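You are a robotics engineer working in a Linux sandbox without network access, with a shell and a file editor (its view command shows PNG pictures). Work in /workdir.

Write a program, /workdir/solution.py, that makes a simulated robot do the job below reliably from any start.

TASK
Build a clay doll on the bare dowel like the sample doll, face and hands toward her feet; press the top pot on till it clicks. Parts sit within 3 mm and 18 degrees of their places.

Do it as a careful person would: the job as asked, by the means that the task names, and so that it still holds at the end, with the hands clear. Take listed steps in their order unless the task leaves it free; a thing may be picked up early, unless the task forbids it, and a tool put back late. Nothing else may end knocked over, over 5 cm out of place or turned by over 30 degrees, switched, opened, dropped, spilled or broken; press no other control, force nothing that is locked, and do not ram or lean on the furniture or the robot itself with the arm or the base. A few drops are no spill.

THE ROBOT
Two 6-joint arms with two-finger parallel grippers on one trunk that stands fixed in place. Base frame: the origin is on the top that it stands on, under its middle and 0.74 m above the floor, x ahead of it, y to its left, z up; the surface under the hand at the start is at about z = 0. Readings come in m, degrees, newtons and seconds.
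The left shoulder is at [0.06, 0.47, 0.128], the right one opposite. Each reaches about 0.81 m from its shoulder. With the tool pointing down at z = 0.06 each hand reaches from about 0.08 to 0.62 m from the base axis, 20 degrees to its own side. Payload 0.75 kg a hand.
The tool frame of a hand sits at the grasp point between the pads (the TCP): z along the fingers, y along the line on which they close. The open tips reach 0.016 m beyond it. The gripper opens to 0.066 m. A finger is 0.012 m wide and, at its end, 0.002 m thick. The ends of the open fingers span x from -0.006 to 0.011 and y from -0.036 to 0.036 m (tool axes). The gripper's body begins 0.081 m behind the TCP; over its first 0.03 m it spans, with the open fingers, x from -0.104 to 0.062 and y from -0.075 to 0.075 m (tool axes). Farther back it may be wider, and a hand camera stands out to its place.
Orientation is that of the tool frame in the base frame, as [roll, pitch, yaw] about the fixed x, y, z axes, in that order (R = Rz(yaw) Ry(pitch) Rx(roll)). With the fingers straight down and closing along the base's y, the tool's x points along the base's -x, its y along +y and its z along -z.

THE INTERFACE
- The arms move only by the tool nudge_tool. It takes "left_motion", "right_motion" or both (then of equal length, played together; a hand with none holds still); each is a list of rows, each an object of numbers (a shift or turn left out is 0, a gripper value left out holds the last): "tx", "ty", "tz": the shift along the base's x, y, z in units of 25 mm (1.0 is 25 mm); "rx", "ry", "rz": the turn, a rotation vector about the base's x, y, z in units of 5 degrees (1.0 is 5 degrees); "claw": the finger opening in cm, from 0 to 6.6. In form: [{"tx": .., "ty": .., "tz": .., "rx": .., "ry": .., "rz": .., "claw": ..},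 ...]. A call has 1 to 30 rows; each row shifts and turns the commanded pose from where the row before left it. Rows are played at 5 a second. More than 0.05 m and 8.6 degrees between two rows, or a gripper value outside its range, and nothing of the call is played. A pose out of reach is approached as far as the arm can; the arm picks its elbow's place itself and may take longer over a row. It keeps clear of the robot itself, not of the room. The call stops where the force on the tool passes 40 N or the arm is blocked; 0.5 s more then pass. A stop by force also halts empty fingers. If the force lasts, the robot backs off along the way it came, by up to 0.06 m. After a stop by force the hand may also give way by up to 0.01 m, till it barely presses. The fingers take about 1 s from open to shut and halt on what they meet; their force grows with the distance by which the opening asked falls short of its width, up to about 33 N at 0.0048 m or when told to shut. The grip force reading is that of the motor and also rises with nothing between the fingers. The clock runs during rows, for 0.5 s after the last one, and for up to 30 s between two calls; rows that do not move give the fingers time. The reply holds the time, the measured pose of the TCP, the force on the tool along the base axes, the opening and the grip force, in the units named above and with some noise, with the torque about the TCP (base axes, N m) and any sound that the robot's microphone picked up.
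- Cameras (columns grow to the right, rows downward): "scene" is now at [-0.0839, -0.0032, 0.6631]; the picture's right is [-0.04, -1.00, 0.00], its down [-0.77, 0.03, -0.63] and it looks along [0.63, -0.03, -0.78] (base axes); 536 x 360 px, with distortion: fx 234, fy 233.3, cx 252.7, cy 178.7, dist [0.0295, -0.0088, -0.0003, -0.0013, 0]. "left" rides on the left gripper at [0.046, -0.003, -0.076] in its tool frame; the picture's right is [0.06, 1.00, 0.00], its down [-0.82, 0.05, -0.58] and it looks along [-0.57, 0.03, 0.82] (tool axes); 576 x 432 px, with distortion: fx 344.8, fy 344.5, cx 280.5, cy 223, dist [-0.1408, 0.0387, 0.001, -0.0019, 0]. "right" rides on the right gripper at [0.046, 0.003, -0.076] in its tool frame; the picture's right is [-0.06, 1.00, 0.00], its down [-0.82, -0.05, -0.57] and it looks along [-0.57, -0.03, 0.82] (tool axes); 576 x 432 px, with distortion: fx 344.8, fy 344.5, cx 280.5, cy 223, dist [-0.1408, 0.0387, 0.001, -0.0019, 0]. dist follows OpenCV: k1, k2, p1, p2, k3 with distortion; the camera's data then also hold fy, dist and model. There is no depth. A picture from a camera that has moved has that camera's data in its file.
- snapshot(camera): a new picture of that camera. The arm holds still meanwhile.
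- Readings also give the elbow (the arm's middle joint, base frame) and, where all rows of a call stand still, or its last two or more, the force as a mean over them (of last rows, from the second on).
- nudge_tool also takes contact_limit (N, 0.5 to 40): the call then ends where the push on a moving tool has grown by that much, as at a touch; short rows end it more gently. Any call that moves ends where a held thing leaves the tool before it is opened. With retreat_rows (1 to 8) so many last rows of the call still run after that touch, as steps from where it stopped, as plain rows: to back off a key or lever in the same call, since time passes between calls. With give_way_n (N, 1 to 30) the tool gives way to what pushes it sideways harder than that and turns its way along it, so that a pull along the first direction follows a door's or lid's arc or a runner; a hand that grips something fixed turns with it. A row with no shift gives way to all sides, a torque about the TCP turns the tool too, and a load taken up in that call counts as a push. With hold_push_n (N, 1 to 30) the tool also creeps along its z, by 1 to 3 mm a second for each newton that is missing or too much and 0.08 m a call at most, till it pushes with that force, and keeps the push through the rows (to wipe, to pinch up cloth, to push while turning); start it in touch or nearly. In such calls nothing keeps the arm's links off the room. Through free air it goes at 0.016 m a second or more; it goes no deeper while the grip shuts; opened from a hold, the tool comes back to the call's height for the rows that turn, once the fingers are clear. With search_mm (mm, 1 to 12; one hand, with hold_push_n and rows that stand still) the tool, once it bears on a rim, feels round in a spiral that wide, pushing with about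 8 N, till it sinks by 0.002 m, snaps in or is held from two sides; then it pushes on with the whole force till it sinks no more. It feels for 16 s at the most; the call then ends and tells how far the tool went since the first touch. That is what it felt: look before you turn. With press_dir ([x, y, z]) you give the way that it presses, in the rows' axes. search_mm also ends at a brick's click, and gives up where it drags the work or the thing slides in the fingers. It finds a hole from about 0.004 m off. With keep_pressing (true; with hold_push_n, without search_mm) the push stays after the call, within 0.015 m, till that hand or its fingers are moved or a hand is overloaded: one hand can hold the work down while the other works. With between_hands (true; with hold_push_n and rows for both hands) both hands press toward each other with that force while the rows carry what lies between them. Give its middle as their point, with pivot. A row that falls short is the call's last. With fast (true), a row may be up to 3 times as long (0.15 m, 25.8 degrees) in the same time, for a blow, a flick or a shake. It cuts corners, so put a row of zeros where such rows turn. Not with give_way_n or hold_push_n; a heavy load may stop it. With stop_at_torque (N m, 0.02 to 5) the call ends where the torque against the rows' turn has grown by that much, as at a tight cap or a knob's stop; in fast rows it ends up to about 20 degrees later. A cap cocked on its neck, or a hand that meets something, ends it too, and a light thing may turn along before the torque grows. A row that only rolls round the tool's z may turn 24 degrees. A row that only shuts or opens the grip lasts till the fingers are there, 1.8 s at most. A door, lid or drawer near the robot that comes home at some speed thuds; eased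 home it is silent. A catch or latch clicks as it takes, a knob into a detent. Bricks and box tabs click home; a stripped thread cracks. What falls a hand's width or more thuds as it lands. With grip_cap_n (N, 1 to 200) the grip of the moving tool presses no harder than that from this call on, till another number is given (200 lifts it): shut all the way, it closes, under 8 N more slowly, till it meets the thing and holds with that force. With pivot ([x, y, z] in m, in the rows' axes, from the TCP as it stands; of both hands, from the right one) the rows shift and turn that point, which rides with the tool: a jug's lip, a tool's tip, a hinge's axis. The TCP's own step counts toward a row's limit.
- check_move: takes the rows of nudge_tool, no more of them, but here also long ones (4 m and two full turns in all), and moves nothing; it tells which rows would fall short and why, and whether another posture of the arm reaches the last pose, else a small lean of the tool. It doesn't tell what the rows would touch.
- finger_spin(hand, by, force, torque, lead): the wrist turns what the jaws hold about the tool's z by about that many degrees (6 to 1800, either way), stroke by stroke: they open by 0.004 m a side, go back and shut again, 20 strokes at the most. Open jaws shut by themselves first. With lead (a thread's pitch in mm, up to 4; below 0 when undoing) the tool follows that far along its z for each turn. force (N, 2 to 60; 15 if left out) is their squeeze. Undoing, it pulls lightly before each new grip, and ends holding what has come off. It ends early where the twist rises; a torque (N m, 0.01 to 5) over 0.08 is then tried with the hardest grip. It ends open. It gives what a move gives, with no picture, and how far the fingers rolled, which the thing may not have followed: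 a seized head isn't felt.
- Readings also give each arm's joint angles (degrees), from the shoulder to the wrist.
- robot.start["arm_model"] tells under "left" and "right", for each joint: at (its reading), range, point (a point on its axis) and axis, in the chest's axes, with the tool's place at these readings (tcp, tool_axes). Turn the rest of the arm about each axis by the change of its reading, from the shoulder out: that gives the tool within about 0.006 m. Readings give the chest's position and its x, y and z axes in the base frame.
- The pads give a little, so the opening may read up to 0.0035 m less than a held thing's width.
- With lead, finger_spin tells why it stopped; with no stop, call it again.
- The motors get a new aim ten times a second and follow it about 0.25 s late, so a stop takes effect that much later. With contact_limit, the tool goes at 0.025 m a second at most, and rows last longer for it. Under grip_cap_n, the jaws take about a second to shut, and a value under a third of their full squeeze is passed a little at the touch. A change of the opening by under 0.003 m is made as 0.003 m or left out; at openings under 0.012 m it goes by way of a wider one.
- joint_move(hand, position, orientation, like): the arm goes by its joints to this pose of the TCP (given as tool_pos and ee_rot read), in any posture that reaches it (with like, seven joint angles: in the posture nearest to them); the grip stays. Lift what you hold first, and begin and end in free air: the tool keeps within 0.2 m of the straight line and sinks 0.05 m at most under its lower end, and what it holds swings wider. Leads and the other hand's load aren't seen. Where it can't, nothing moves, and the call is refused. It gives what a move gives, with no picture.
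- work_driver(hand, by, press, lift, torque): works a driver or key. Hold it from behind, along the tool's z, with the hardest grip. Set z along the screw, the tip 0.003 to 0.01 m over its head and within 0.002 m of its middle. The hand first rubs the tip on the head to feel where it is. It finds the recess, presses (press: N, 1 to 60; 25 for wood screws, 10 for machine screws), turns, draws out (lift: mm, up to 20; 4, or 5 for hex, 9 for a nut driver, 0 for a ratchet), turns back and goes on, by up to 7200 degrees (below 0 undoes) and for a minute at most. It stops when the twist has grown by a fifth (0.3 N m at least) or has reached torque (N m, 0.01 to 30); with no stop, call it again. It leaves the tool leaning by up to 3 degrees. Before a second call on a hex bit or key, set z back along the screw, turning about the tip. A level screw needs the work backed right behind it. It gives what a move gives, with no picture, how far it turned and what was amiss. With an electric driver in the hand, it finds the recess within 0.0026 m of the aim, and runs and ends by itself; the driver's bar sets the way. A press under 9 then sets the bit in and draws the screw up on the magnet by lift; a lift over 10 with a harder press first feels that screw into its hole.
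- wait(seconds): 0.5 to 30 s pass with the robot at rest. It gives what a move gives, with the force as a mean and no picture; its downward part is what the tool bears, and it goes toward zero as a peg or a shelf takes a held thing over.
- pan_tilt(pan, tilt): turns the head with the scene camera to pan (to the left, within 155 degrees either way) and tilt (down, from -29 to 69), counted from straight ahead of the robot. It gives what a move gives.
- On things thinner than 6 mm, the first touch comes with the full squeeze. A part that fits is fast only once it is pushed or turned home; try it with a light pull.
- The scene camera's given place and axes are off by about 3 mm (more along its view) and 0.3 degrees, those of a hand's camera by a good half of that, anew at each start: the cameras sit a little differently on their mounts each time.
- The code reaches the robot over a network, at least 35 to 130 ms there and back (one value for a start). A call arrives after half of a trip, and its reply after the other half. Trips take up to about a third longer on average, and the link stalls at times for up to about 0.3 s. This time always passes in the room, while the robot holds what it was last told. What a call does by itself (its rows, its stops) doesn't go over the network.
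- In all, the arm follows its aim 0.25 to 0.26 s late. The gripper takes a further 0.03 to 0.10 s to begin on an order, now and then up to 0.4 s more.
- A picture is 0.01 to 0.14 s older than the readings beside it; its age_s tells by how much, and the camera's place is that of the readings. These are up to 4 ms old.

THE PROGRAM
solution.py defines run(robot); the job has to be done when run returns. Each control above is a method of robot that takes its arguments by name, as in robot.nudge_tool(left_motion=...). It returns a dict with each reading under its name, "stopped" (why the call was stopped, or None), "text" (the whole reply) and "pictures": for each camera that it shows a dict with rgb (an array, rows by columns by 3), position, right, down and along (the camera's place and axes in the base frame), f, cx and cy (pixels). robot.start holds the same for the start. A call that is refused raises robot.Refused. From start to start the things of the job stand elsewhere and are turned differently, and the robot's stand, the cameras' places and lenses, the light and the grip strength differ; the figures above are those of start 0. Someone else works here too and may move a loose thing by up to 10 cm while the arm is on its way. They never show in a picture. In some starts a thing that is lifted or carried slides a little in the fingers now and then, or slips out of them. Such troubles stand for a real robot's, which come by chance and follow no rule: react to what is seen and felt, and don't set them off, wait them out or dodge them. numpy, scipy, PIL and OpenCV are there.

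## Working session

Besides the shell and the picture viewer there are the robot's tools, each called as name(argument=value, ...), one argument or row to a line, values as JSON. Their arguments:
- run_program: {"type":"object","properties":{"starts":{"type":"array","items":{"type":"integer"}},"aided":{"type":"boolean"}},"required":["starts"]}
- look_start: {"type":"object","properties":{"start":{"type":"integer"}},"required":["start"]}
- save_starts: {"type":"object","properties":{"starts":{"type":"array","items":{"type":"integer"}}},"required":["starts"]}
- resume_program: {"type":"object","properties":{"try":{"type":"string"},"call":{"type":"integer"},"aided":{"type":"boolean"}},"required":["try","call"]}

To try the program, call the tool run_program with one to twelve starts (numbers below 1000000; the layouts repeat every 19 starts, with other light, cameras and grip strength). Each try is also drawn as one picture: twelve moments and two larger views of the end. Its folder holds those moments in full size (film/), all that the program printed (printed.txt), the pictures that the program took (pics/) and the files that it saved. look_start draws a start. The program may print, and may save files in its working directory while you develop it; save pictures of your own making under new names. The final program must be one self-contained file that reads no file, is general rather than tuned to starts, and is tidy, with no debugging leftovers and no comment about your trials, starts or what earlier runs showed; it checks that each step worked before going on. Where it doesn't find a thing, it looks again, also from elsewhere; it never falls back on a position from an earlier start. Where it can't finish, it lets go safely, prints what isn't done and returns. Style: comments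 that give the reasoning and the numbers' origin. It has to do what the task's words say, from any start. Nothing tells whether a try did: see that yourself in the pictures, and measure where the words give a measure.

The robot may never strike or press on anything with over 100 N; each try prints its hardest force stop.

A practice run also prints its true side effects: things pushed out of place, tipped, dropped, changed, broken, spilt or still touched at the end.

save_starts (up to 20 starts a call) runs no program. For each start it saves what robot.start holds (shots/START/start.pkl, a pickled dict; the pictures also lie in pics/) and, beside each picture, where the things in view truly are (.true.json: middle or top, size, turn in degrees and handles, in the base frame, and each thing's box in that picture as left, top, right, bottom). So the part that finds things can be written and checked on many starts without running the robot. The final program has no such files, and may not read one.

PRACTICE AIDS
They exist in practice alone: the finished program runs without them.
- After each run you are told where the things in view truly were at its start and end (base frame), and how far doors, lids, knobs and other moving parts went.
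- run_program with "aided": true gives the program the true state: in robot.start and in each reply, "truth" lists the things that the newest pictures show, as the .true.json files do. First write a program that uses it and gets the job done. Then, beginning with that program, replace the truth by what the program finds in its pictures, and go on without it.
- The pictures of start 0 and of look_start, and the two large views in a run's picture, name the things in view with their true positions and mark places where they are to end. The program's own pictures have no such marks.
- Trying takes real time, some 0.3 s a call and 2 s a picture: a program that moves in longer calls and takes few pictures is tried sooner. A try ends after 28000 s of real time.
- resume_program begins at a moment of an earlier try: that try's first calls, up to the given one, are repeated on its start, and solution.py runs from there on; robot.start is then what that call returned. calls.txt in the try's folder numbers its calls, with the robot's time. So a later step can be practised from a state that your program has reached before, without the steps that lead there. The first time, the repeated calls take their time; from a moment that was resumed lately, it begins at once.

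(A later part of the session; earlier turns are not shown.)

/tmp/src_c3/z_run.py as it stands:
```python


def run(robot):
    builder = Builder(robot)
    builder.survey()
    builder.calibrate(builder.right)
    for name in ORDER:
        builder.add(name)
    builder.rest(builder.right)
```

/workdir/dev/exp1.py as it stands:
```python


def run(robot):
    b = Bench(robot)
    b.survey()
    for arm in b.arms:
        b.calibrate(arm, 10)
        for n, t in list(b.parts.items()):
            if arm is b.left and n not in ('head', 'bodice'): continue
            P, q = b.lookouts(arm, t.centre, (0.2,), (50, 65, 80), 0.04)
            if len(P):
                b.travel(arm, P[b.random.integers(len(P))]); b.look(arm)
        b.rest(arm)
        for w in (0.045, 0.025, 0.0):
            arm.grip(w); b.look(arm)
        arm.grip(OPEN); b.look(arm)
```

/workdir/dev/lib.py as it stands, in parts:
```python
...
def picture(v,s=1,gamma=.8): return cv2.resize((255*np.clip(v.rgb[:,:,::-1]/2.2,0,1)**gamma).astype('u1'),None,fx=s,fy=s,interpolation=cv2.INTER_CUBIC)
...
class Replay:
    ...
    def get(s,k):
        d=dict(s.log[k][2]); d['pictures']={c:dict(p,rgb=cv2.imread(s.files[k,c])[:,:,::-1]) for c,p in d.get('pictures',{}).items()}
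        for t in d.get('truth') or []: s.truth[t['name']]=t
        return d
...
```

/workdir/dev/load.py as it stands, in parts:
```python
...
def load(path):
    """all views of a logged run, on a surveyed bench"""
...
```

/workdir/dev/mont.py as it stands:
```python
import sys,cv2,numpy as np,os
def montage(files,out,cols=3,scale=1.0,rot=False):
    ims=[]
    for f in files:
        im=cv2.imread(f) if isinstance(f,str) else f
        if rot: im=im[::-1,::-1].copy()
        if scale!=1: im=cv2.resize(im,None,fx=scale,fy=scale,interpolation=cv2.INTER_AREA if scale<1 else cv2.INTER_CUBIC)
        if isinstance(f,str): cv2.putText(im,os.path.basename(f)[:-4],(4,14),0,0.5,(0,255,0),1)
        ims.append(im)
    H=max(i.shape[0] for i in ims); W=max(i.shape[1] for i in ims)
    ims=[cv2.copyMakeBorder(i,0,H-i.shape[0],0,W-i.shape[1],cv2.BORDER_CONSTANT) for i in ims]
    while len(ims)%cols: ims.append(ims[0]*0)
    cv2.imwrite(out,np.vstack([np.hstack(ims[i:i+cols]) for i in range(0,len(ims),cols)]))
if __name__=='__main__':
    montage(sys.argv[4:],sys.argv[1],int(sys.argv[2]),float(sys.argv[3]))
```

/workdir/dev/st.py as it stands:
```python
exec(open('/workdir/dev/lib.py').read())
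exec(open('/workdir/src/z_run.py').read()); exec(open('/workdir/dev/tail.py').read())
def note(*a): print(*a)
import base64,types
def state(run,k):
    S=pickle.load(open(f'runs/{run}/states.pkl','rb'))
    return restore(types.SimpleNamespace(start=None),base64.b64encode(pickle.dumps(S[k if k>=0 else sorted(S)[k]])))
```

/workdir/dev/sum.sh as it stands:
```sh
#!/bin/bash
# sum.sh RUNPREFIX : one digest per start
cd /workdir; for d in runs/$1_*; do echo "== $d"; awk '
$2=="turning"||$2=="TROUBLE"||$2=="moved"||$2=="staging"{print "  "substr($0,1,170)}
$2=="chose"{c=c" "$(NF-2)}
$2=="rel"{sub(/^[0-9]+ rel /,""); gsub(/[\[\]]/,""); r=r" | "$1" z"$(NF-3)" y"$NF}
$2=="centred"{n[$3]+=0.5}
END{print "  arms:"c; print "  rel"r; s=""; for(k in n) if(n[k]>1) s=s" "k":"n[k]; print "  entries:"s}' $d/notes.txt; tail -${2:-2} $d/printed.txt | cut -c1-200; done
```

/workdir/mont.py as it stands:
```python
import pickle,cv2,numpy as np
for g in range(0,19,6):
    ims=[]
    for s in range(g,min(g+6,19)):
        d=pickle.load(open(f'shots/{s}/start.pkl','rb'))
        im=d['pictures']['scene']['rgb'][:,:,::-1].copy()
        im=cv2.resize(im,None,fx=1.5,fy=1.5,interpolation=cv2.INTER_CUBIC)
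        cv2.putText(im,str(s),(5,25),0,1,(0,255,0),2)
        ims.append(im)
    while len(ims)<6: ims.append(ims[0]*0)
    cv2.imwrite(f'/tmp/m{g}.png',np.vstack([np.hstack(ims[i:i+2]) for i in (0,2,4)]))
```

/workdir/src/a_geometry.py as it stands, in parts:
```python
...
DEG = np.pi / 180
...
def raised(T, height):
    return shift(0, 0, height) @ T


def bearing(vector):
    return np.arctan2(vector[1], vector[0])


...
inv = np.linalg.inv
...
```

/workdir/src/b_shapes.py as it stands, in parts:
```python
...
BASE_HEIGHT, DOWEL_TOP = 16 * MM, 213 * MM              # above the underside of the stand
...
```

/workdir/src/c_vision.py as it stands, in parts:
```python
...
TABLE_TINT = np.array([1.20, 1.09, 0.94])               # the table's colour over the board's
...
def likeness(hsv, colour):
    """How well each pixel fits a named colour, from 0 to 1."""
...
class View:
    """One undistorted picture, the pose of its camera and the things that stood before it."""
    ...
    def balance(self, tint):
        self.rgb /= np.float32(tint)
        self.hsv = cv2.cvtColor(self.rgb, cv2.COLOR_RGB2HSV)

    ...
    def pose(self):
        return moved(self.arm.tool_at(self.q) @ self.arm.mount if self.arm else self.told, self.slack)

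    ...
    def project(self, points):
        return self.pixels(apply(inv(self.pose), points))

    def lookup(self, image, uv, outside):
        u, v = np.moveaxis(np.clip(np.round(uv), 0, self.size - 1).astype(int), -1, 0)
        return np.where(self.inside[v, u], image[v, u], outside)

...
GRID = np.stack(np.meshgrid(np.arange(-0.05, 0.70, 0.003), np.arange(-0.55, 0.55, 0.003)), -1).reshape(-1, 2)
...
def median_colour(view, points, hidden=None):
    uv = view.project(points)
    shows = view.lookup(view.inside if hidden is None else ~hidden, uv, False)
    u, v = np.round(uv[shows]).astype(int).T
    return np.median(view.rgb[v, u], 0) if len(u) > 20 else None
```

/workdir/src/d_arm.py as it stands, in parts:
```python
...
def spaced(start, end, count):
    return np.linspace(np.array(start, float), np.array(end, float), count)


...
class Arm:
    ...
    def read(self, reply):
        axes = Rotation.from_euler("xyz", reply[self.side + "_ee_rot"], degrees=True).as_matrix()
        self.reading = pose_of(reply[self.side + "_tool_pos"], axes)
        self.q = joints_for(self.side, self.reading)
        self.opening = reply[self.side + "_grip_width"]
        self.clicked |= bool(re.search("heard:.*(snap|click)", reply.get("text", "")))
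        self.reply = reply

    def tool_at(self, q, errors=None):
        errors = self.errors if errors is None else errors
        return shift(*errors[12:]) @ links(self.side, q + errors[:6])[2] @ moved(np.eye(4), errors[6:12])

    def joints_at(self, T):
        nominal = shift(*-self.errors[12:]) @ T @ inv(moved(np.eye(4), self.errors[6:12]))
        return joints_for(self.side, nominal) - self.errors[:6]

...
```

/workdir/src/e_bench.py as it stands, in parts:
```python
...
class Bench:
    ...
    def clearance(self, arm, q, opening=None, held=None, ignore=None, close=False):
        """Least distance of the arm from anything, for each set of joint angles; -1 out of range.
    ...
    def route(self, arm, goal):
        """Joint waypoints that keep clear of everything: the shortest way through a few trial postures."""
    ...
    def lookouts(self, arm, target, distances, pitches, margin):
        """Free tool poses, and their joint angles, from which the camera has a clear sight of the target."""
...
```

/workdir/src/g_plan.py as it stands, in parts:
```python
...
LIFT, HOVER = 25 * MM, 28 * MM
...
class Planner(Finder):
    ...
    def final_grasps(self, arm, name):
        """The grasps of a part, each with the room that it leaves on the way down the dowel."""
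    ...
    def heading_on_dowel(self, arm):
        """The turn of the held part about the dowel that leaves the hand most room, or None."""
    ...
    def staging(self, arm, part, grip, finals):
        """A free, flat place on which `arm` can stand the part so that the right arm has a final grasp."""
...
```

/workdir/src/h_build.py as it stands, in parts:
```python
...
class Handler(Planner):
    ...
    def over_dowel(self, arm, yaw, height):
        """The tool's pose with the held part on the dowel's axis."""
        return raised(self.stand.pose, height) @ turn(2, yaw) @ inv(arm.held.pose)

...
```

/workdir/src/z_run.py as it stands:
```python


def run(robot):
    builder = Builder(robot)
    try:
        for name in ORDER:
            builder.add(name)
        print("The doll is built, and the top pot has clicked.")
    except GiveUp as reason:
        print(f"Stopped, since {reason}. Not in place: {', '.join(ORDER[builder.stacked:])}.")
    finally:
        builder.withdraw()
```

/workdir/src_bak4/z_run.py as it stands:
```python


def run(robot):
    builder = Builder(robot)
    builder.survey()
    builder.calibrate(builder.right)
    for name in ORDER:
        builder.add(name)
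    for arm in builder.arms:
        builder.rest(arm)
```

```bash
cd /workdir; cp -r src src_bak5; cat > /tmp/t1.py <<'E'
exec(open('dev/lib.py').read())
for n in list(range(38))+[44]:
    d=pickle.load(open(f'shots/{n}/start.pkl','rb'))
    print(n,*[ (s[0], np.round(d[s+'_tool_pos'],2), np.round(d[s+'_joint angles'])) for s in('left','right')])
print(d['arm_model']['left'])
E
python3 /tmp/t1.py | sed 's/array//g' | cut -c1-1800; cat runs/026_start6/printed.txt | tail -15; cat runs/026_start6/notes.txt | head; cat dev/dry.py
```

```text
0 ('l', ([0.34, 0.1 , 0.23]), ([ 53.,  23.,   0.,  59.,   0., 100.,  53.])) ('r', ([ 0.31, -0.17,  0.29]), ([ 50.,   8.,   0.,  68.,   0., 105.,  50.]))
1 ('l', ([0.33, 0.13, 0.23]), ([52., 15.,  0., 71.,  0., 96., 51.])) ('r', ([ 0.29, -0.2 ,  0.3 ]), ([ 49.,   2.,   0.,  74.,   0., 105.,  49.]))
2 ('l', ([0.39, 0.47, 0.2 ]), ([-0., -4.,  0., 99.,  0., 86., -0.])) ('r', ([ 0.28, -0.31,  0.33]), ([ 36., -12.,   0.,  83.,   0., 110.,  36.]))
3 ('l', ([0.4 , 0.47, 0.24]), ([ 0., -4.,  0., 92., -0., 93.,  0.])) ('r', ([ 0.36, -0.38,  0.25]), ([17., -8.,  0., 95.,  0., 94., 17.]))
4 ('l', ([0.34, 0.08, 0.22]), ([ 54.,  26.,   0.,  53.,   0., 102.,  53.])) ('r', ([ 0.33, -0.25,  0.26]), ([39., -1.,  0., 84.,  0., 98., 38.]))
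5 ('l', ([0.33, 0.12, 0.23]), ([52., 19.,  0., 65.,  0., 97., 52.])) ('r', ([ 0.31, -0.18,  0.29]), ([ 50.,   7.,   0.,  69.,   0., 105.,  50.]))
6 ('l', ([0.35, 0.06, 0.26]), ([ 55.,  40.,   0.,  23.,   0., 118.,  54.])) ('r', ([ 0.33, -0.25,  0.25]), ([39., -1.,  0., 87.,  0., 95., 38.]))
7 ('l', ([0.35, 0.05, 0.22]), ([ 56.,  39.,   0.,  32.,   0., 111.,  55.])) ('r', ([ 0.31, -0.17,  0.27]), ([ 50.,   7.,   0.,  73.,   0., 101.,  50.]))
8 ('l', ([0.34, 0.09, 0.23]), ([ 54.,  26.,   0.,  55.,   0., 101.,  53.])) ('r', ([ 0.33, -0.26,  0.25]), ([38., -3.,  0., 88.,  0., 96., 38.]))
9 ('l', ([0.32, 0.15, 0.26]), ([ 51.,  13.,   0.,  68.,   0., 101.,  51.])) ('r', ([ 0.32, -0.15,  0.27]), ([ 51.,  12.,   0.,  67.,   0., 102.,  50.]))
10 ('l', ([0.34, 0.08, 0.22]), ([ 54.,  27.,   0.,  52.,  -0., 102.,  54.])) ('r', ([ 0.36, -0.21,  0.23]), ([41.,  7.,  0., 81.,  0., 93., 40.]))
11 ('l', ([0.33, 0.13, 0.25]), ([ 52.,  17.,   0.,  63.,   0., 101.,  52.])) ('r', ([ 0.31, -0.18,  0.27]), ([ 50.,   6.,   0.,  74.,   0., 101.,  50.]))
12 ('l', ([0.4 , 0.47, 0.3 ]), ([ -0.,  -2.,   0.,  78.,   0., 105.,  -0.])) ('r', ([ 0.37, -0.4 ,  0.31]), ([ 12.,  -6.,   0.,  81.,   0., 106.,  12.]))
13 ('l', ([0.29, 0.03, 0.22]), ([ 63.,  33.,   0.,  42.,   0., 106.,  62.])) ('r', ([ 0.32, -0.27,  0.25]), ([38., -5.,  0., 91.,  0., 95., 38.]))
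14 ('l', ([0.35, 0.03, 0.22]), ([ 56.,  48.,   0.,  15.,   0., 118.,  56.])) ('r', ([ 0.36, -0.31,  0.23]), ([28., -2.,  0., 93.,  0., 90., 28.]))
15 ('l', ([0.34, 0.1 , 0.26]), ([ 53.,  26.,   0.,  47.,   0., 109.,  53.])) ('r', ([ 0.33, -0.26,  0.26]), ([38., -2.,  0., 86.,  0., 97., 38.]))
16 ('l', ([0.28, 0.05, 0.27]), ([ 62.,  29.,   0.,  41.,   0., 112.,  61.])) ('r', ([ 0.37, -0.27,  0.23]), ([33.,  2.,  0., 88., -0., 91., 33.]))
17 ('l', ([0.34, 0.09, 0.22]), ([ 54.,  25.,   0.,  55.,   0., 101.,  53.])) ('r', ([ 0.31, -0.16,  0.27]), ([ 50.,   9.,   0.,  71.,   0., 101.,  50.]))
18 ('l', ([0.4 , 0.47, 0.26]), ([ 0., -4.,  0., 87., -0., 97.,  0.])) ('r', ([ 0.34, -0.44,  0.27]), ([  5., -13.,   0.,  96.,   0.,  98.,   5.]))
19 ('l', ([0.34, 0.11, 0.26]), ([ 53.,  23.,   0.,  52.,   0., 106.,  52.])) ('r', ([ 0.31, -0.16,  0.23]), ([50.,  8.,  0., 80.,  0., 93., 50.]))
20 ('l', ([0.33, 0.13, 0.23]), ([52., 15.,  0., 71.,  0., 96., 51.])) ('r', ([ 0.31, -0.16,  0.23]), ([51.,  9.,  0., 79.,  0., 93., 50.]))
21 ('l', ([0.39, 0.47, 0.2 ]), ([-0., -4.,  0., 99.,  0., 86., -0.])) ('r', ([ 0.3 , -0.34,  0.34]), ([ 27., -12.,   0.,  82.,   0., 111.,  27.]))
22 ('l', ([0.4 , 0.47, 0.29]), ([  0.,  -3.,   0.,  81.,  -0., 103.,   0.])) ('r', ([ 0.31, -0.46,  0.3 ]), ([  2., -19.,   0.,  96.,  -0., 104.,   2.]))
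23 ('l', ([0.34, 0.09, 0.22]), ([ 53.,  24.,   0.,  56.,   0., 101.,  53.])) ('r', ([ 0.29, -0.19,  0.26]), ([50.,  2.,  0., 82.,  0., 98., 49.]))
24 ('l', ([0.32, 0.15, 0.23]), ([51., 10.,  0., 77.,  0., 94., 50.])) ('r', ([ 0.26, -0.12,  0.28]), ([ 60.,  12.,   0.,  65.,   0., 105.,  60.]))
25 ('l', ([0.29, 0.03, 0.24]), ([ 63.,  35.,   0.,  34.,   0., 112.,  62.])) ('r', ([ 0.29, -0.21,  0.29]), ([ 49.,   0.,   0.,  77.,   0., 104.,  49.]))
26 ('l', ([0.34, 0.1 , 0.26]), ([ 53.,  25.,   0.,  49.,   0., 107.,  53.])) ('r', ([ 0.32, -0.27,  0.29]), ([ 38.,  -3.,   0.,  81.,   0., 103.,  38.]))
27 ('l', ([0.35, 0.06, 0.22]), ([ 55.,  35.,   0.,  38.,   0., 108.,  55.])) ('r', ([ 0.38, -0.28,  0.23]), ([30.,  3.,  0., 87.,  0., 92., 30.]))
28 ('l', ([0.32, 0.14, 0.23]), ([51., 13.,  0., 73.,  0., 95., 51.])) ('r', ([ 0.32, -0.16,  0.23]), ([51., 10.,  0., 78.,  0., 93., 50.]))
29 ('l', ([0.33, 0.11, 0.23]), ([52., 20.,  0., 64.,  0., 98., 52.])) ('r', ([ 0.32, -0.16,  0.23]), ([51., 10.,  0., 78.,  0., 94., 50.]))
30 ('l', ([0.32, 0.14, 0.23]), ([51., 13.,  0., 73.,  0., 95., 51.])) ('r', ([ 0.32, -0.14,  0.23]), ([52., 14.,  0., 72.,  0., 95., 51.]))
31 ('l', ([0.39, 0.47, 0.2 ]), ([-0., -4.,  0., 99., -0., 86., -0.])) ('r', ([ 0.31, -0.42,  0.34]), ([ 12., -15.,   0.,  84.,   0., 112.,  12.]))
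32 ('l', ([0.35, 0.03, 0.23]), ([ 56.,  46.,   0.,  17.,   0., 118.,  56.])) ('r', ([ 0.4 , -0.32,  0.23]), ([23.,  2.,  0., 88.,  0., 91., 23.]))
33 ('l', ([0.34, 0.07, 0.22]), ([ 54.,  29.,   0.,  48.,   0., 104.,  54.])) ('r', ([ 0.39, -0.31,  0.23]), ([26.,  3.,  0., 87.,  0., 92., 26.]))
34 ('l', ([0.34, 0.11, 0.22]), ([53., 21.,  0., 61.,  0., 99., 52.])) ('r', ([ 0.34, -0.24,  0.25]), ([39.,  2.,  0., 83., -0., 96., 39.]))
35 ('l', ([0.35, 0.04, 0.23]), ([ 56.,  45.,   0.,  19.,   0., 116.,  56.])) ('r', ([ 0.36, -0.35,  0.26]), ([22., -5.,  0., 90., -0., 96., 22.]))
36 ('l', ([0.28, 0.09, 0.28]), ([ 60.,  19.,   0.,  56.,   0., 107.,  60.])) ('r', ([ 0.29, -0.2 ,  0.31]), ([ 49.,   1.,   0.,  74.,   0., 107.,  49.]))
37 ('l', ([0.4 , 0.47, 0.29]), ([  0.,  -2.,   0.,  81.,  -0., 103.,   0.])) ('r', ([ 0.34, -0.35,  0.3 ]), ([ 22.,  -8.,   0.,  86.,   0., 104.,  22.]))
44 ('l', ([0.35, 0.05, 0.22]), ([ 56.,  38.,   0.,  33.,   0., 110.,  55.])) ('r', ([ 0.31, -0.29,  0.32]), ([ 37.,  -7.,   0.,  80.,   0., 108.,  37.]))
{'at': [55.54, 38.35, 0.0, 32.7, 0.02, 110.34, 55.14], 'range': [[-175.0, 175.0], [-104.0, 70.0], [0.0, 0.0], [2.0, 178.0], [-175.0, 175.0], [-105.0, 126.0], [-175.0, 175.0]], 'point': [[0.06, 0.47, -0.048], [0.06, 0.47, 0.0], [0.06, 0.47, 0.0], [0.1917, 0.278, 0.1984], [0.2988, 0.1221, 0.2633], [0.3523, 0.0441, 0.2958], [0.3508, 0.0461, 0.1911]], 'axis': [[0.0, 0.0, -1.0], [0.8245, 0.5658, 0.0], [0.0, 0.0, 0.0], [0.8245, 0.5658, 0.0], [-0.5351, 0.7798, -0.3248], [0.8246, 0.5657, -0.0004], [0.0141, -0.0198, 0.9997]], 'slides': [False, False, False, False, False, False, False], 'tcp': [0.3496, 0.048, 0.0961], 'tool_axes': [[-0.9999, 0.0061, 0.0134], [0.0064, 0.9998, 0.0197], [-0.0133, 0.0198, -0.9997]]}
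Trying again, since a straight move is out of reach.
Trying again, since no free way for the left arm.
Trying again, since no free way for the left arm.
Trying again, since no free way for the left arm.
Trying again, since no free way for the left arm.
Trying again, since no free way for the left arm.
Trying again, since no free way for the left arm.
Trying again, since no free way for the left arm.
Trying again, since no free way for the left arm.
Stopped, since no free way for the left arm. Not in place: skirt, frill, bodice, necklace, head, pad, large pot, small pot.
calls 21 cpu 16
1 TROUBLE skirt a straight move is out of reach
4 stock  [-0.8 0.3 -0.2 0.0 0.0 -0.1]
4 TROUBLE skirt no free way for the left arm
6 TROUBLE skirt no free way for the left arm
8 TROUBLE skirt no free way for the left arm
10 TROUBLE skirt no free way for the left arm
12 TROUBLE skirt no free way for the left arm
14 TROUBLE skirt no free way for the left arm
16 TROUBLE skirt no free way for the left arm
18 TROUBLE skirt no free way for the left arm
# kinematic stand-in: follows rows exactly, always returns the start pictures
exec(open('/workdir/dev/lib.py').read())
class Dry:
    def __init__(s,n): s.start=pickle.load(open(f'shots/{n}/start.pkl','rb')); s.d=dict(s.start); s.T={}; s.rows=0
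    def nudge_tool(s,**k):
        for side in ('left','right'):
            if side+'_motion' not in k: continue
            if side not in s.T: s.T[side]=Arm(s,side).command
            for r in k[side+'_motion']:
                st=np.array([r.get(a,0) for a in('tx','ty','tz','rx','ry','rz')])*np.repeat([.025,5*DEG],3); s.rows+=1
                assert norm(st[:3])<.05 and norm(st[3:])<8.6*DEG,st
                s.T[side]=moved(s.T[side],st)
            q=joints_for(side,s.T[side]); T=links(side,q-sag(side,q))[2]
            s.d[side+'_tool_pos']=T[:3,3]; s.d[side+'_ee_rot']=Rotation.from_matrix(T[:3,:3]).as_euler('xyz',degrees=True)
        return s.d
    def snapshot(s,camera): return s.start
    def pan_tilt(s,**k): return s.d
if __name__=='__main__':
  exec(open('dev/exp1.py').read())
  for n in map(int,sys.argv[1:]):
    r=Dry(n); t=time.time(); run(r); print(n,r.rows,time.time()-t)
```

```bash
cd /workdir; dev/sum.sh 026 1; echo; awk '$1>=340 && $1<=400' runs/026_start0/notes.txt | cut -c1-200; echo; awk '$1>=85 && $1<=125' runs/026_start5/notes.txt | cut -c1-200
```

```text
== runs/026_start0
  177 staging bodice [313.0 -166.0 9.0]
  358 TROUBLE pad the fingers missed the pad
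  384 TROUBLE pad no free way for the left arm
  arms: right right right right right right left left right right
  rel | skirt z1.1 y-13.7 | frill z1.0 y-2.8 | bodice z0.3 y1.7 | necklace z0.4 y2.8 | head z-0.5 y3.5 | pad z-0.0 y-5.7 | large z39.0 y3.4 | large z-0.2 y2.0 | small z2.8 y7.4 | small z1.9 y-0.7 | small z1.8 y5.0
  entries:
calls 634 cpu 80
== runs/026_start1
  217 TROUBLE necklace the dowel is not where it was
  223 staging necklace [301.0 -145.0 9.0]
  303 TROUBLE head no way to grip the head
  313 TROUBLE head no way to grip the head
  323 TROUBLE head no way to grip the head
  333 TROUBLE head no way to grip the head
  343 TROUBLE head no way to grip the head
  353 TROUBLE head no way to grip the head
  363 TROUBLE head no way to grip the head
  373 TROUBLE head no way to grip the head
  383 TROUBLE head no way to grip the head
  394 TROUBLE head no way to grip the head
  arms: right left right right right
  rel | skirt z0.8 y0.2 | frill z0.4 y0.4 | bodice z-0.1 y0.3 | necklace z0.6 y-6.1
  entries:
calls 396 cpu 71
== runs/026_start12
  4 TROUBLE skirt the right arm has no room to look round
  7 TROUBLE skirt the right arm has no room to look round
  10 TROUBLE skirt the right arm has no room to look round
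  13 TROUBLE skirt the right arm has no room to look round
  16 TROUBLE skirt the right arm has no room to look round
  19 TROUBLE skirt the right arm has no room to look round
  22 TROUBLE skirt the right arm has no room to look round
  25 TROUBLE skirt the right arm has no room to look round
  28 TROUBLE skirt the right arm has no room to look round
  31 TROUBLE skirt the right arm has no room to look round
  arms:
  rel
  entries:
calls 32 cpu 4
== runs/026_start2
  102 staging frill [277.0 -265.0 9.0]
  arms: right right right right right right right right right
  rel | skirt z1.3 y-7.4 | frill z1.5 y12.6 | bodice z-0.3 y2.1 | necklace z0.6 y-2.6 | head z-0.3 y1.6 | pad z0.1 y-6.5 | large z40.0 y-6.0 | large z-0.3 y-9.0 | small z0.8 y6.0
  entries:
calls 513 cpu 63
== runs/026_start4
  152 TROUBLE bodice the dowel is not where it was
  157 staging bodice [322.0 -175.0 9.0]
  arms: right right right right right right right right right
  rel | skirt z1.3 y-4.0 | frill z0.7 y2.9 | bodice z-0.3 y0.9 | necklace z0.4 y-2.3 | head z-0.4 y-0.6 | pad z-0.1 y-8.2 | large z-0.0 y11.5 | large z0.1 y-24.0 | small z2.4 y-1.2 | small z1.0 y-8.6
  entries:
calls 591 cpu 65
== runs/026_start5
  102 staging frill [352.0 -160.0 0.0]
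  102 TROUBLE frill no free way for the right arm
  108 staging frill [352.0 -160.0 0.0]
  186 staging bodice [352.0 -160.0 0.0]
  arms: right right right right right right right right right right
  rel | skirt z1.4 y-3.1 | frill z1.3 y1.6 | bodice z-0.3 y3.9 | necklace z0.6 y-2.2 | head z-0.2 y0.1 | pad z0.2 y6.7 | large z41.2 y18.1 | large z-0.0 y11.4 | small z2.8 y-1.2 | small z0.8 y0.1
  entries:
calls 603 cpu 77
== runs/026_start6
  1 TROUBLE skirt a straight move is out of reach
  4 TROUBLE skirt no free way for the left arm
  6 TROUBLE skirt no free way for the left arm
  8 TROUBLE skirt no free way for the left arm
  10 TROUBLE skirt no free way for the left arm
  12 TROUBLE skirt no free way for the left arm
  14 TROUBLE skirt no free way for the left arm
  16 TROUBLE skirt no free way for the left arm
  18 TROUBLE skirt no free way for the left arm
  20 TROUBLE skirt no free way for the left arm
  arms:
  rel
  entries:
calls 21 cpu 16
== runs/026_start7
  1 TROUBLE skirt a straight move is out of reach
  254 staging head [331.0 -211.0 9.0]
  377 TROUBLE large pot the large pot is no longer where it was
  382 moved large pot [231.8 -67.2 9.0] [319.0 -58.0 9.0] 0.79
  arms: right right right right right right right right right right
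  rel | skirt z1.5 y-3.1 | frill z1.0 y-6.9 | bodice z0.1 y1.1 | necklace z0.4 y3.6 | head z-0.4 y0.8 | pad z-0.5 y5.9 | large z39.6 y-0.6 | large z-0.5 y8.0 | small z1.2 y6.4
  entries:
calls 547 cpu 63

340 placed head 0.81 [337.5 34.7 132.1] tilt 0.6 yaw 5 moved [-0.9 -0.1 -0.4 -0.6 -0.2 3.5] TRUE [330.0 29.0 150.0] tilt 0 yaw 5
340 rel head [-0.9 -0.1 -0.5 -0.6 -0.1 3.5]
340 placed bodice 0.83 [338.2 34.8 87.5] tilt 0.1 yaw 4 moved [-0.1 0.2 -0.2 -0.1 0.1 2.9] TRUE [343.0 31.0 105.0] tilt 0 yaw 4
340 yaw bodice 2.93
340 yaw head 3.54
342 stock  [-2.4 0.7 -0.4 -0.2 0.3 0.2]
343 stock  [-0.1 2.2 0.4 0.0 0.2 0.5]
345 stock  [1.0 0.9 0.8 0.0 0.2 0.1]
346 posed pad 0.48 [402.5 141.1 9.0] tilt 0.0 yaw -4 moved [-0.5 0.4 0.0 -0.0 -0.0 3.9] TRUE [400.0 136.0 14.0] tilt 0 yaw 16
346 chose pad left 73.00 85.77
348 stock  [-0.0 -0.1 0.7 -0.5 -0.2 0.1]
349 near pad 0.61 [402.8 140.5 9.2] tilt 0.0 yaw -4 moved [0.2 -0.7 0.2 0.0 0.0 0.5] TRUE [400.0 136.0 14.0] tilt 0 yaw 16
350 stock  [0.2 -0.7 0.3 -0.3 -0.0 0.1]
351 near pad 0.51 [402.6 140.6 9.2] tilt 0.0 yaw -4 moved [0.0 -0.5 0.2 0.0 0.0 0.5] TRUE [400.0 136.0 14.0] tilt 0 yaw 16
357 at pad [0.6 9.1 -0.7 2.5 -0.4 0.3]
358 gripped pad 0.00
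358 TROUBLE pad the fingers missed the pad
363 stock  [-0.7 -1.6 0.0 0.0 0.1 0.3]
367 stock  [2.0 0.0 -0.2 0.3 0.1 0.3]
369 stock  [0.2 -0.6 -0.9 -0.3 0.1 -0.1]
370 posed pad 0.50 [402.1 131.4 9.1] tilt 0.0 yaw -3 moved [-0.1 0.4 0.1 -0.0 -0.0 -9.3] TRUE [400.0 126.0 14.0] tilt 0 yaw 8
370 chose pad left 45.00 -12.81
372 stock  [-1.3 -1.1 -1.9 0.1 0.1 -0.3]
373 near pad 0.61 [401.6 131.7 8.7] tilt 0.0 yaw -1 moved [-0.4 0.3 -0.4 -0.0 -0.0 1.4] TRUE [400.0 126.0 14.0] tilt 0 yaw 8
374 stock  [0.1 -2.4 -1.9 0.3 0.2 -0.6]
375 near pad 0.56 [401.6 131.7 8.4] tilt 0.0 yaw -2 moved [-0.4 0.3 -0.7 -0.0 0.0 0.3] TRUE [400.0 126.0 14.0] tilt 0 yaw 8
381 at pad [0.5 0.9 -1.2 -0.3 0.5 0.5]
382 gripped pad 28.40
384 fits pad 0.42 [53.5 56.1 57.9] [-1.4 -0.1 2.1 0.7 1.5 -0.0]
384 held pad 0.58 [404.7 133.9 31.7] tilt 1.4 yaw -3 moved [0.0 0.0 0.0 0.0 0.0 0.0] TRUE [401.0 129.0 38.0] tilt 1 yaw 7
384 TROUBLE pad no free way for the left arm
389 stock  [-1.0 -1.3 -0.9 0.0 0.3 0.0]
391 stock  [1.4 0.4 -0.9 -0.0 0.3 0.1]
392 fits pad 0.62 [54.4 60.5 60.5] [-0.3 0.0 0.6 -0.2 -0.5 -0.2]
392 held pad 0.62 [339.9 34.8 249.7] tilt 0.1 yaw -49 moved [-0.1 0.1 0.3 -0.1 -0.0 0.4] TRUE [336.0 31.0 256.0] tilt 2 yaw -38
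392 dowel stand 0.69 [340.3 34.9 8.7] tilt 0.0 yaw 1 moved [2.0 0.2 -0.3 -0.0 0.0 -0.0] TRUE [337.0 30.0 115.0] tilt 0 yaw 2
394 fits pad 0.61 [57.0 61.4 61.4] [-0.3 0.1 0.5 0.4 -0.5 0.3]
394 held pad 0.61 [317.8 21.8 241.1] tilt 0.2 yaw -49 moved [-0.1 0.1 0.2 -0.4 -0.0 0.1] TRUE [313.0 18.0 247.0] tilt 2 yaw -39
394 dowel stand 0.80 [339.9 35.6 9.1] tilt 0.0 yaw 1 moved [-0.4 0.7 0.1 -0.0 0.0 -0.0] TRUE [337.0 30.0 115.0] tilt 0 yaw 2
396 fits pad 0.59 [52.6 57.9 64.0] [-0.4 0.1 0.9 -0.2 -0.6 -0.5]
396 held pad 0.59 [360.1 47.2 240.8] tilt 0.4 yaw -49 moved [-0.1 0.2 0.3 -0.3 -0.0 0.3] TRUE [356.0 44.0 247.0] tilt 2 yaw -39
396 dowel stand 0.84 [339.9 35.6 9.1] tilt 0.0 yaw 1 moved [-0.0 0.0 0.1 -0.0 0.0 -0.0] TRUE [337.0 30.0 115.0] tilt 0 yaw 2
399 fits pad 0.61 [57.0 61.4 60.5] [-0.4 0.1 0.7 0.3 -0.5 0.3]
399 held pad 0.61 [339.7 36.1 233.5] tilt 0.2 yaw -49 moved [-0.1 0.1 0.2 -0.2 -0.0 0.3] TRUE [335.0 32.0 239.0] tilt 1 yaw -39
399 dowel stand 0.78 [339.9 35.5 9.1] tilt 0.0 yaw 1 moved [0.1 -0.0 0.1 -0.0 -0.0 -0.0] TRUE [337.0 30.0 115.0] tilt 0 yaw 2
400 centred pad 0.41 9.96 0.10

86 stock  [0.1 0.8 -7.0 -0.3 -0.1 -0.0]
87 posed frill 0.69 [42.8 129.8 0.2] tilt 0.0 yaw 3 moved [0.2 -0.1 0.2 0.0 0.0 0.6] TRUE [42.0 123.0 14.0] tilt 0 yaw 120
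87 chose frill right 66.00 153.41
90 stock  [-2.3 -0.7 -4.8 -0.8 -0.0 -0.1]
91 near frill 0.64 [42.7 129.8 0.2] tilt 0.0 yaw 3 moved [-0.1 0.1 0.0 0.0 0.0 -0.3] TRUE [42.0 123.0 14.0] tilt 0 yaw 120
92 stock  [-1.6 2.3 1.1 0.4 -0.3 0.0]
93 near frill 0.63 [42.4 129.8 0.2] tilt 0.0 yaw 4 moved [-0.4 0.0 0.1 -0.0 0.0 0.1] TRUE [42.0 123.0 14.0] tilt 0 yaw 120
99 at frill [3.6 -2.5 -0.3 -1.0 -1.2 0.4]
100 gripped frill 47.00
102 fits frill 0.53 [61.6 71.7 71.7] [0.5 -0.0 -0.9 0.3 0.8 0.0]
102 held frill 0.72 [39.7 126.5 14.9] tilt 1.5 yaw 3 moved [0.0 0.0 0.0 0.0 0.0 0.0] TRUE [39.0 121.0 28.0] tilt 1 yaw 120
102 staging frill [352.0 -160.0 0.0]
102 TROUBLE frill no free way for the right arm
107 stock  [-1.5 -0.4 -0.6 -0.0 -0.1 0.4]
108 staging frill [352.0 -160.0 0.0]
110 stock  [-0.5 -1.3 -0.8 0.1 -0.2 -0.4]
111 fits frill 0.70 [69.4 69.8 71.7] [0.1 0.1 0.0 -0.2 0.3 0.2]
111 held frill 0.70 [351.6 -161.1 24.1] tilt 0.6 yaw 21 moved [0.1 -0.1 0.0 0.0 0.0 -1.0] TRUE [351.0 -166.0 37.0] tilt 1 yaw 136
119 stock  [-2.7 1.3 -3.4 0.1 0.1 -0.1]
121 stock  [-2.1 0.2 -3.1 -0.2 -0.1 0.2]
122 posed frill 0.73 [351.8 -157.9 0.1] tilt 0.0 yaw 6 moved [0.2 -0.2 0.1 0.0 0.0 0.4] TRUE [352.0 -163.0 14.0] tilt 0 yaw 136
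122 chose frill right 38.00 165.62
124 stock  [-0.5 0.1 -0.4 0.2 -0.5 -0.2]
125 near frill 0.80 [352.1 -157.8 0.7] tilt 0.0 yaw 5 moved [0.3 0.1 0.5 -0.0 -0.0 -0.7] TRUE [352.0 -163.0 14.0] tilt 0 yaw 136
```

```bash
cd /workdir; cat > /tmp/t2.py <<'E'
exec(open('dev/st.py').read())
L=pickle.load(open('runs/026_start0/log.pkl','rb'))
for k in range(350,360): print(k,L[k][0],len(L[k][1].get('left_motion',[])),np.round(L[k][2]['left_tool_pos'],4),L[k][2]['left_joint angles'],L[k][2]['left_contact_force'])
b=state('026_start0',351); a=b.left; print('goal',a.goal/DEG,a.errors[:6]/DEG)
b=state('026_start0',384); a=b.left; print('goal',a.goal/DEG,a.q/DEG, b.clearance(a,a.goal[None],held=a.held))
yaw=b.heading_on_dowel(a); g=a.joints_at(b.over_dowel(a,yaw,DOWEL_TOP+HOVER)); print(g/DEG,b.clearance(a,g[None],held=a.held))
for i in range(5):
    t=time.time()
    try: print(len(b.route(a,g)),time.time()-t)
    except Trouble as e: print(e,time.time()-t)
b=state('026_start5',102); a=b.right; print('goal',a.goal/DEG,a.q/DEG, b.clearance(a,a.goal[None],held=a.held))
held=a.held; place=b.staging(a,held,inv(held.pose),b.final_grasps(a,held.name)); g=a.joints_at(raised(place,LIFT)@inv(held.pose));print(g/DEG,b.clearance(a,g[None],held=a.held))
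for i in range(5):
    t=time.time()
    try: print(len(b.route(a,g)),time.time()-t)
    except Trouble as e: print(e,time.time()-t)
E
python3 /tmp/t2.py
```

```text
350 nudge_tool 4 [0.4  0.13 0.07] [50.0, 38.6, 0.0, 63.2, -11.4, 91.3, 142.4] [1.1, -1.1, 2.3]Traceback (most recent call last):
  File "/tmp/t2.py", line 3, in <module>
    for k in range(350,360): print(k,L[k][0],len(L[k][1].get('left_motion',[])),np.round(L[k][2]['left_tool_pos'],4),L[k][2]['left_joint angles'],L[k][2]['left_contact_force'])
                                                                                         ~~~~~~~^^^^^^^^^^^^^^^^^
KeyError: 'left_tool_pos'
```

```bash
cd /workdir; sed -i 's/^for k in range(350,360): print/for k in [350]+list(range(352,360)): print/' /tmp/t2.py; python3 /tmp/t2.py
```

```text
350 nudge_tool 4 [0.4  0.13 0.07] [50.0, 38.6, 0.0, 63.2, -11.4, 91.3, 142.4] [1.1, -1.1, 2.3]
352 nudge_tool 8 [0.4  0.13 0.05] [49.6, 38.8, 0.0, 67.8, -11.4, 86.6, 142.8] [1.4, -2.0, 2.4]
353 nudge_tool 5 [0.4  0.14 0.04] [49.1, 39.2, 0.0, 69.4, -12.0, 84.6, 143.3] [0.7, -0.8, 2.8]
354 nudge_tool 3 [0.4  0.14 0.03] [49.0, 39.5, 0.0, 70.3, -11.9, 83.5, 143.6] [0.8, -1.1, 2.4]
355 nudge_tool 2 [0.4  0.14 0.03] [49.0, 39.5, 0.0, 70.5, -12.0, 83.7, 143.9] [1.7, -1.2, 2.5]
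356 nudge_tool 2 [0.4  0.14 0.03] [48.9, 39.5, 0.0, 70.8, -12.7, 83.9, 144.1] [-0.3, -1.4, 1.2]
357 nudge_tool 2 [0.4  0.15 0.03] [48.9, 39.5, 0.0, 70.8, -13.5, 84.9, 144.2] [1.8, -0.6, 1.5]
358 nudge_tool 1 [0.4  0.15 0.03] [48.9, 39.5, 0.0, 70.8, -13.7, 85.1, 144.3] [0.2, 0.1, 1.3]
359 nudge_tool 0 [0.4  0.15 0.03] [48.9, 39.5, 0.0, 70.8, -13.7, 85.1, 144.3] [-1.3, 0.2, 2.2]
goal [ -49.98   38.6    63.22   11.64   91.44 -142.36] [-0.19 -0.06  0.22  0.05 -1.06  5.22]
goal [ -57.62   17.59  114.4    69.11   33.59 -106.51] [ -57.35   17.65  114.69   69.02   33.45 -106.32] [0.01]
[-57.38   3.03  89.22  -1.36  44.07  -3.73] [0.03]
no free way for the left arm 4.449130296707153
no free way for the left arm 4.052483558654785
no free way for the left arm 4.234935283660889
4 1.8498685359954834
no free way for the left arm 4.020023822784424
goal [ 85.03  49.26  50.94  22.33  71.14 -72.66] [ 85.07  50.18  51.22  21.73  71.59 -72.37] [0.03]
[  38.8    29.97   85.9    15.57   78.85 -135.14] [0.02]
no free way for the right arm 4.765182971954346
3 1.1583688259124756
no free way for the right arm 4.546955823898315
2 0.6153748035430908
no free way for the right arm 4.447093963623047
```

```bash
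cd /workdir; cat > /tmp/t3.py <<'E'
exec(open('dev/st.py').read())
def diag(b,a,g):
    clear=lambda q:b.clearance(a,q,held=a.held)
    ends=np.array([a.goal,g]); print('ends',clear(ends)*1000)
    for T,e in zip(a.tool_at(ends),ends):
        for h in (.03,.07,.14,.22,.3):
            q=a.joints_at(raised(T,h)[None])[0]; print(h,np.round(q/DEG),np.round(clear(spaced(e,q,12))*1000))
    print(np.round(clear(spaced(*ends,20))*1000))
b=state('026_start0',384); a=b.left
yaw=b.heading_on_dowel(a); g=a.joints_at(b.over_dowel(a,yaw,DOWEL_TOP+HOVER)); diag(b,a,g)
b=state('026_start5',102); a=b.right
held=a.held; place=b.staging(a,held,inv(held.pose),b.final_grasps(a,held.name)); g=a.joints_at(raised(place,LIFT)@inv(held.pose));diag(b,a,g)
print(b.stand.pose[:3,3],b.sample.pose[:3,3])
E
python3 /tmp/t3.py
```

```text
ends [12.21 30.15]
0.03 [-58.  14. 113.  62.  36. -98.] [12. 12. 11. 11. 11. 11. 11. 11. 11. 11. 11. 11.]
0.07 [-58.  10. 110.  54.  40. -88.] [12. 11. 10. 10. 10. 10. 10. 10. 12. 13. 13. 13.]
0.14 [-58.   5. 102.  43.  48. -74.] [12.  9.  8.  7.  9. 13. 17. 16. 16. 15. 14. 17.]
0.22 [-58.   2.  90.  36.  60. -62.] [12.  7.  3.  5. 16. 22. 23. 26. 36. 51. 64. 75.]
0.3 [-58.   4.  72.  32.  73. -52.] [12.  3. -1. 13. 14. 23. 45. 67. 88. 97. 98. 98.]
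0.03 [-57.   3.  83.  -1.  50.  -4.] [30. 33. 35. 38. 40. 43. 46. 48. 51. 54. 56. 59.]
0.07 [-57.   4.  74.  -1.  58.  -4.] [30. 36. 42. 48. 54. 61. 67. 73. 80. 86. 92. 98.]
0.14 [-57.  10.  53.  -1.  74.  -4.] [30. 42. 55. 68. 81. 94. 97. 97. 97. 96. 96. 96.]
0.22 [-57.  nan  nan  nan  nan  nan] [-1000. -1000. -1000. -1000. -1000. -1000. -1000. -1000. -1000. -1000. -1000. -1000.]
0.3 [-57.  nan  nan  nan  nan  nan] [-1000. -1000. -1000. -1000. -1000. -1000. -1000. -1000. -1000. -1000. -1000. -1000.]
[12.  8.  5.  2.  0. -1.  5. 10. 10. 13. 15. 13. 11. 12. 11.  7.  6.  1. 12. 30.]
ends [25.24 16.  ]
0.03 [ 85.  48.  47.  22.  75. -71.] [25. 28. 31. 32. 33. 34. 35. 36. 37. 38. 39. 40.]
0.07 [ 85.  48.  41.  21.  82. -68.] [25. 32. 33. 35. 38. 40. 43. 45. 45. 45. 45. 44.]
0.14 [85. nan nan nan nan nan] [-1000. -1000. -1000. -1000. -1000. -1000. -1000. -1000. -1000. -1000. -1000. -1000.]
0.22 [85. nan nan nan nan nan] [-1000. -1000. -1000. -1000. -1000. -1000. -1000. -1000. -1000. -1000. -1000. -1000.]
0.3 [85. nan nan nan nan nan] [-1000. -1000. -1000. -1000. -1000. -1000. -1000. -1000. -1000. -1000. -1000. -1000.]
0.03 [  39.   28.   84.   15.   83. -134.] [16. 19. 21. 24. 27. 30. 32. 35. 38. 41. 43. 46.]
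0.07 [  39.   25.   80.   15.   89. -132.] [16. 22. 29. 35. 41. 48. 54. 60. 67. 73. 80. 86.]
0.14 [  39.   23.   70.   16.  101. -128.] [16. 28. 41. 53. 66. 79. 86. 86. 86. 87. 87. 88.]
0.22 [  39.   25.   51.   18.  117. -123.] [16. 35. 55. 75. 85. 85. 85. 86. 86. 86. 86. 86.]
0.3 [39. nan nan nan nan nan] [-1000. -1000. -1000. -1000. -1000. -1000. -1000. -1000. -1000. -1000. -1000. -1000.]
[ 25.  11.  -3.  -9.  -8. -10. -15. -13. -10.  -8.   8.  13.   6.   3.   3.  12.  14.  15.  15.  16.]
[0.18 0.04 0.01] [0.19 0.27 0.01]
```

```bash
cd /workdir; cat > /tmp/t4.py <<'E'
exec(open('dev/st.py').read())
S=pickle.load(open('runs/026_start12/states.pkl','rb')); print(sorted(S))
b=state('026_start12',-1)
for t in b.things: print(t.name,t.pose[:3,3],bearing(t.pose[:,0])/DEG)
a=b.right
print(a.q/DEG,b.left.q/DEG, a.opening)
for target in (b.stand.pose[:3, 3] + [0, 0, 0.04], b.stand.pose[:3, 3] + [0, 0, 0.09]):
  for m in (-.5,0,.02,.03,.045): print(m,len(b.lookouts(a,target,(0.22, 0.30), (45, 60, 75, 90, 105), m)[0]))
L=pickle.load(open('runs/026_start12/log.pkl','rb'))
for t in L[0][2]['truth']: print(t['name'],t['centre'],t['yaw'],t['tilt'])
E
python3 /tmp/t4.py
```

```text
[4, 7, 10, 13, 16, 19, 22, 25, 28, 31]
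board [0.42 0.77 0.  ] -54.0
stand [0.46 0.55 0.  ] 0.0
sample [0.19 0.17 0.  ] 0.0
frill [0.21 0.07 0.  ] 0.0
skirt [ 0.39 -0.26  0.  ] 0.0
large pot [ 0.18 -0.16  0.  ] 0.0
pad [ 0.26 -0.22  0.  ] 0.0
bodice [ 0.17 -0.27  0.  ] 0.0
small pot [ 0.15 -0.36  0.  ] 0.0
head [ 0.32 -0.05  0.  ] 0.0
necklace [ 0.12 -0.06  0.  ] 0.0
[-10.17 -33.59 109.08   3.46  85.11  -9.69] [ 10.08 -33.66 109.    -3.49  85.27   9.79] 0.066
-0.5 0
0 0
0.02 0
0.03 0
0.045 0
-0.5 0
0 0
0.02 0
0.03 0
0.045 0
doll skirt [0.372, -0.257, 0.017] -21.0 0
doll frill [0.201, 0.066, 0.023] 65.0 0
doll bodice [0.145, -0.266, 0.027] -113.0 0
doll necklace [0.106, -0.059, 0.005] 113.0 0
doll head [0.306, -0.059, 0.027] 135.0 0
pot pad [0.246, -0.215, 0.014] -32.0 0
large water pot [0.164, -0.16, 0.025] 33.0 0
small water pot [0.131, -0.357, 0.022] -106.0 0
sample doll [0.188, 0.165, 0.122] 90.0 0
```

```bash
cd /workdir; ls runs/026_start12/pics | head -12; cat > /tmp/t5.py <<'E'
exec(open('dev/lib.py').read())
r=Replay('026_start12'); print([(k,l[0],l[1] if l[0]!='nudge_tool' else '') for k,l in enumerate(r.log[:6])])
k=[k for k,l in enumerate(r.log) if l[0]=='snapshot'][0]
v=View(r.get(k)['pictures']['scene'],1)
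near = np.c_[GRID, np.zeros(len(GRID))][(GRID[:, 0] < 0.35) & (np.abs(GRID[:, 1]) < 0.35)][::7]
warmth = v.lookup(v.rgb[..., 0] / v.rgb[..., 2], v.project(near), 0)
tint = median_colour(v, near[warmth > np.percentile(warmth, 65)]) / TABLE_TINT; print(tint)
v.balance(tint)
g=lambda x:cv2.cvtColor((255*x).astype('u1'),cv2.COLOR_GRAY2BGR)
cv2.imwrite('/tmp/a.png',np.vstack([np.hstack([picture(v),g(likeness(v.hsv,'grey'))]),np.hstack([g(likeness(v.hsv,'table')),g(np.clip(v.hsv[...,1]*2,0,1))])]))
E
python3 /tmp/t5.py
```

```text
000_left.json
000_left.png
000_right.json
000_right.png
000_scene.json
000_scene.png
005_scene.json
005_scene.png
008_scene.json
008_scene.png
011_scene.json
011_scene.png
[(0, 'start', {}), (1, 'nudge_tool', ''), (2, 'nudge_tool', ''), (3, 'pan_tilt', {'pan': 0, 'tilt': 58}), (4, 'snapshot', {'camera': 'scene'}), (5, 'nudge_tool', '')]
[126.65 110.77  95.34]
```

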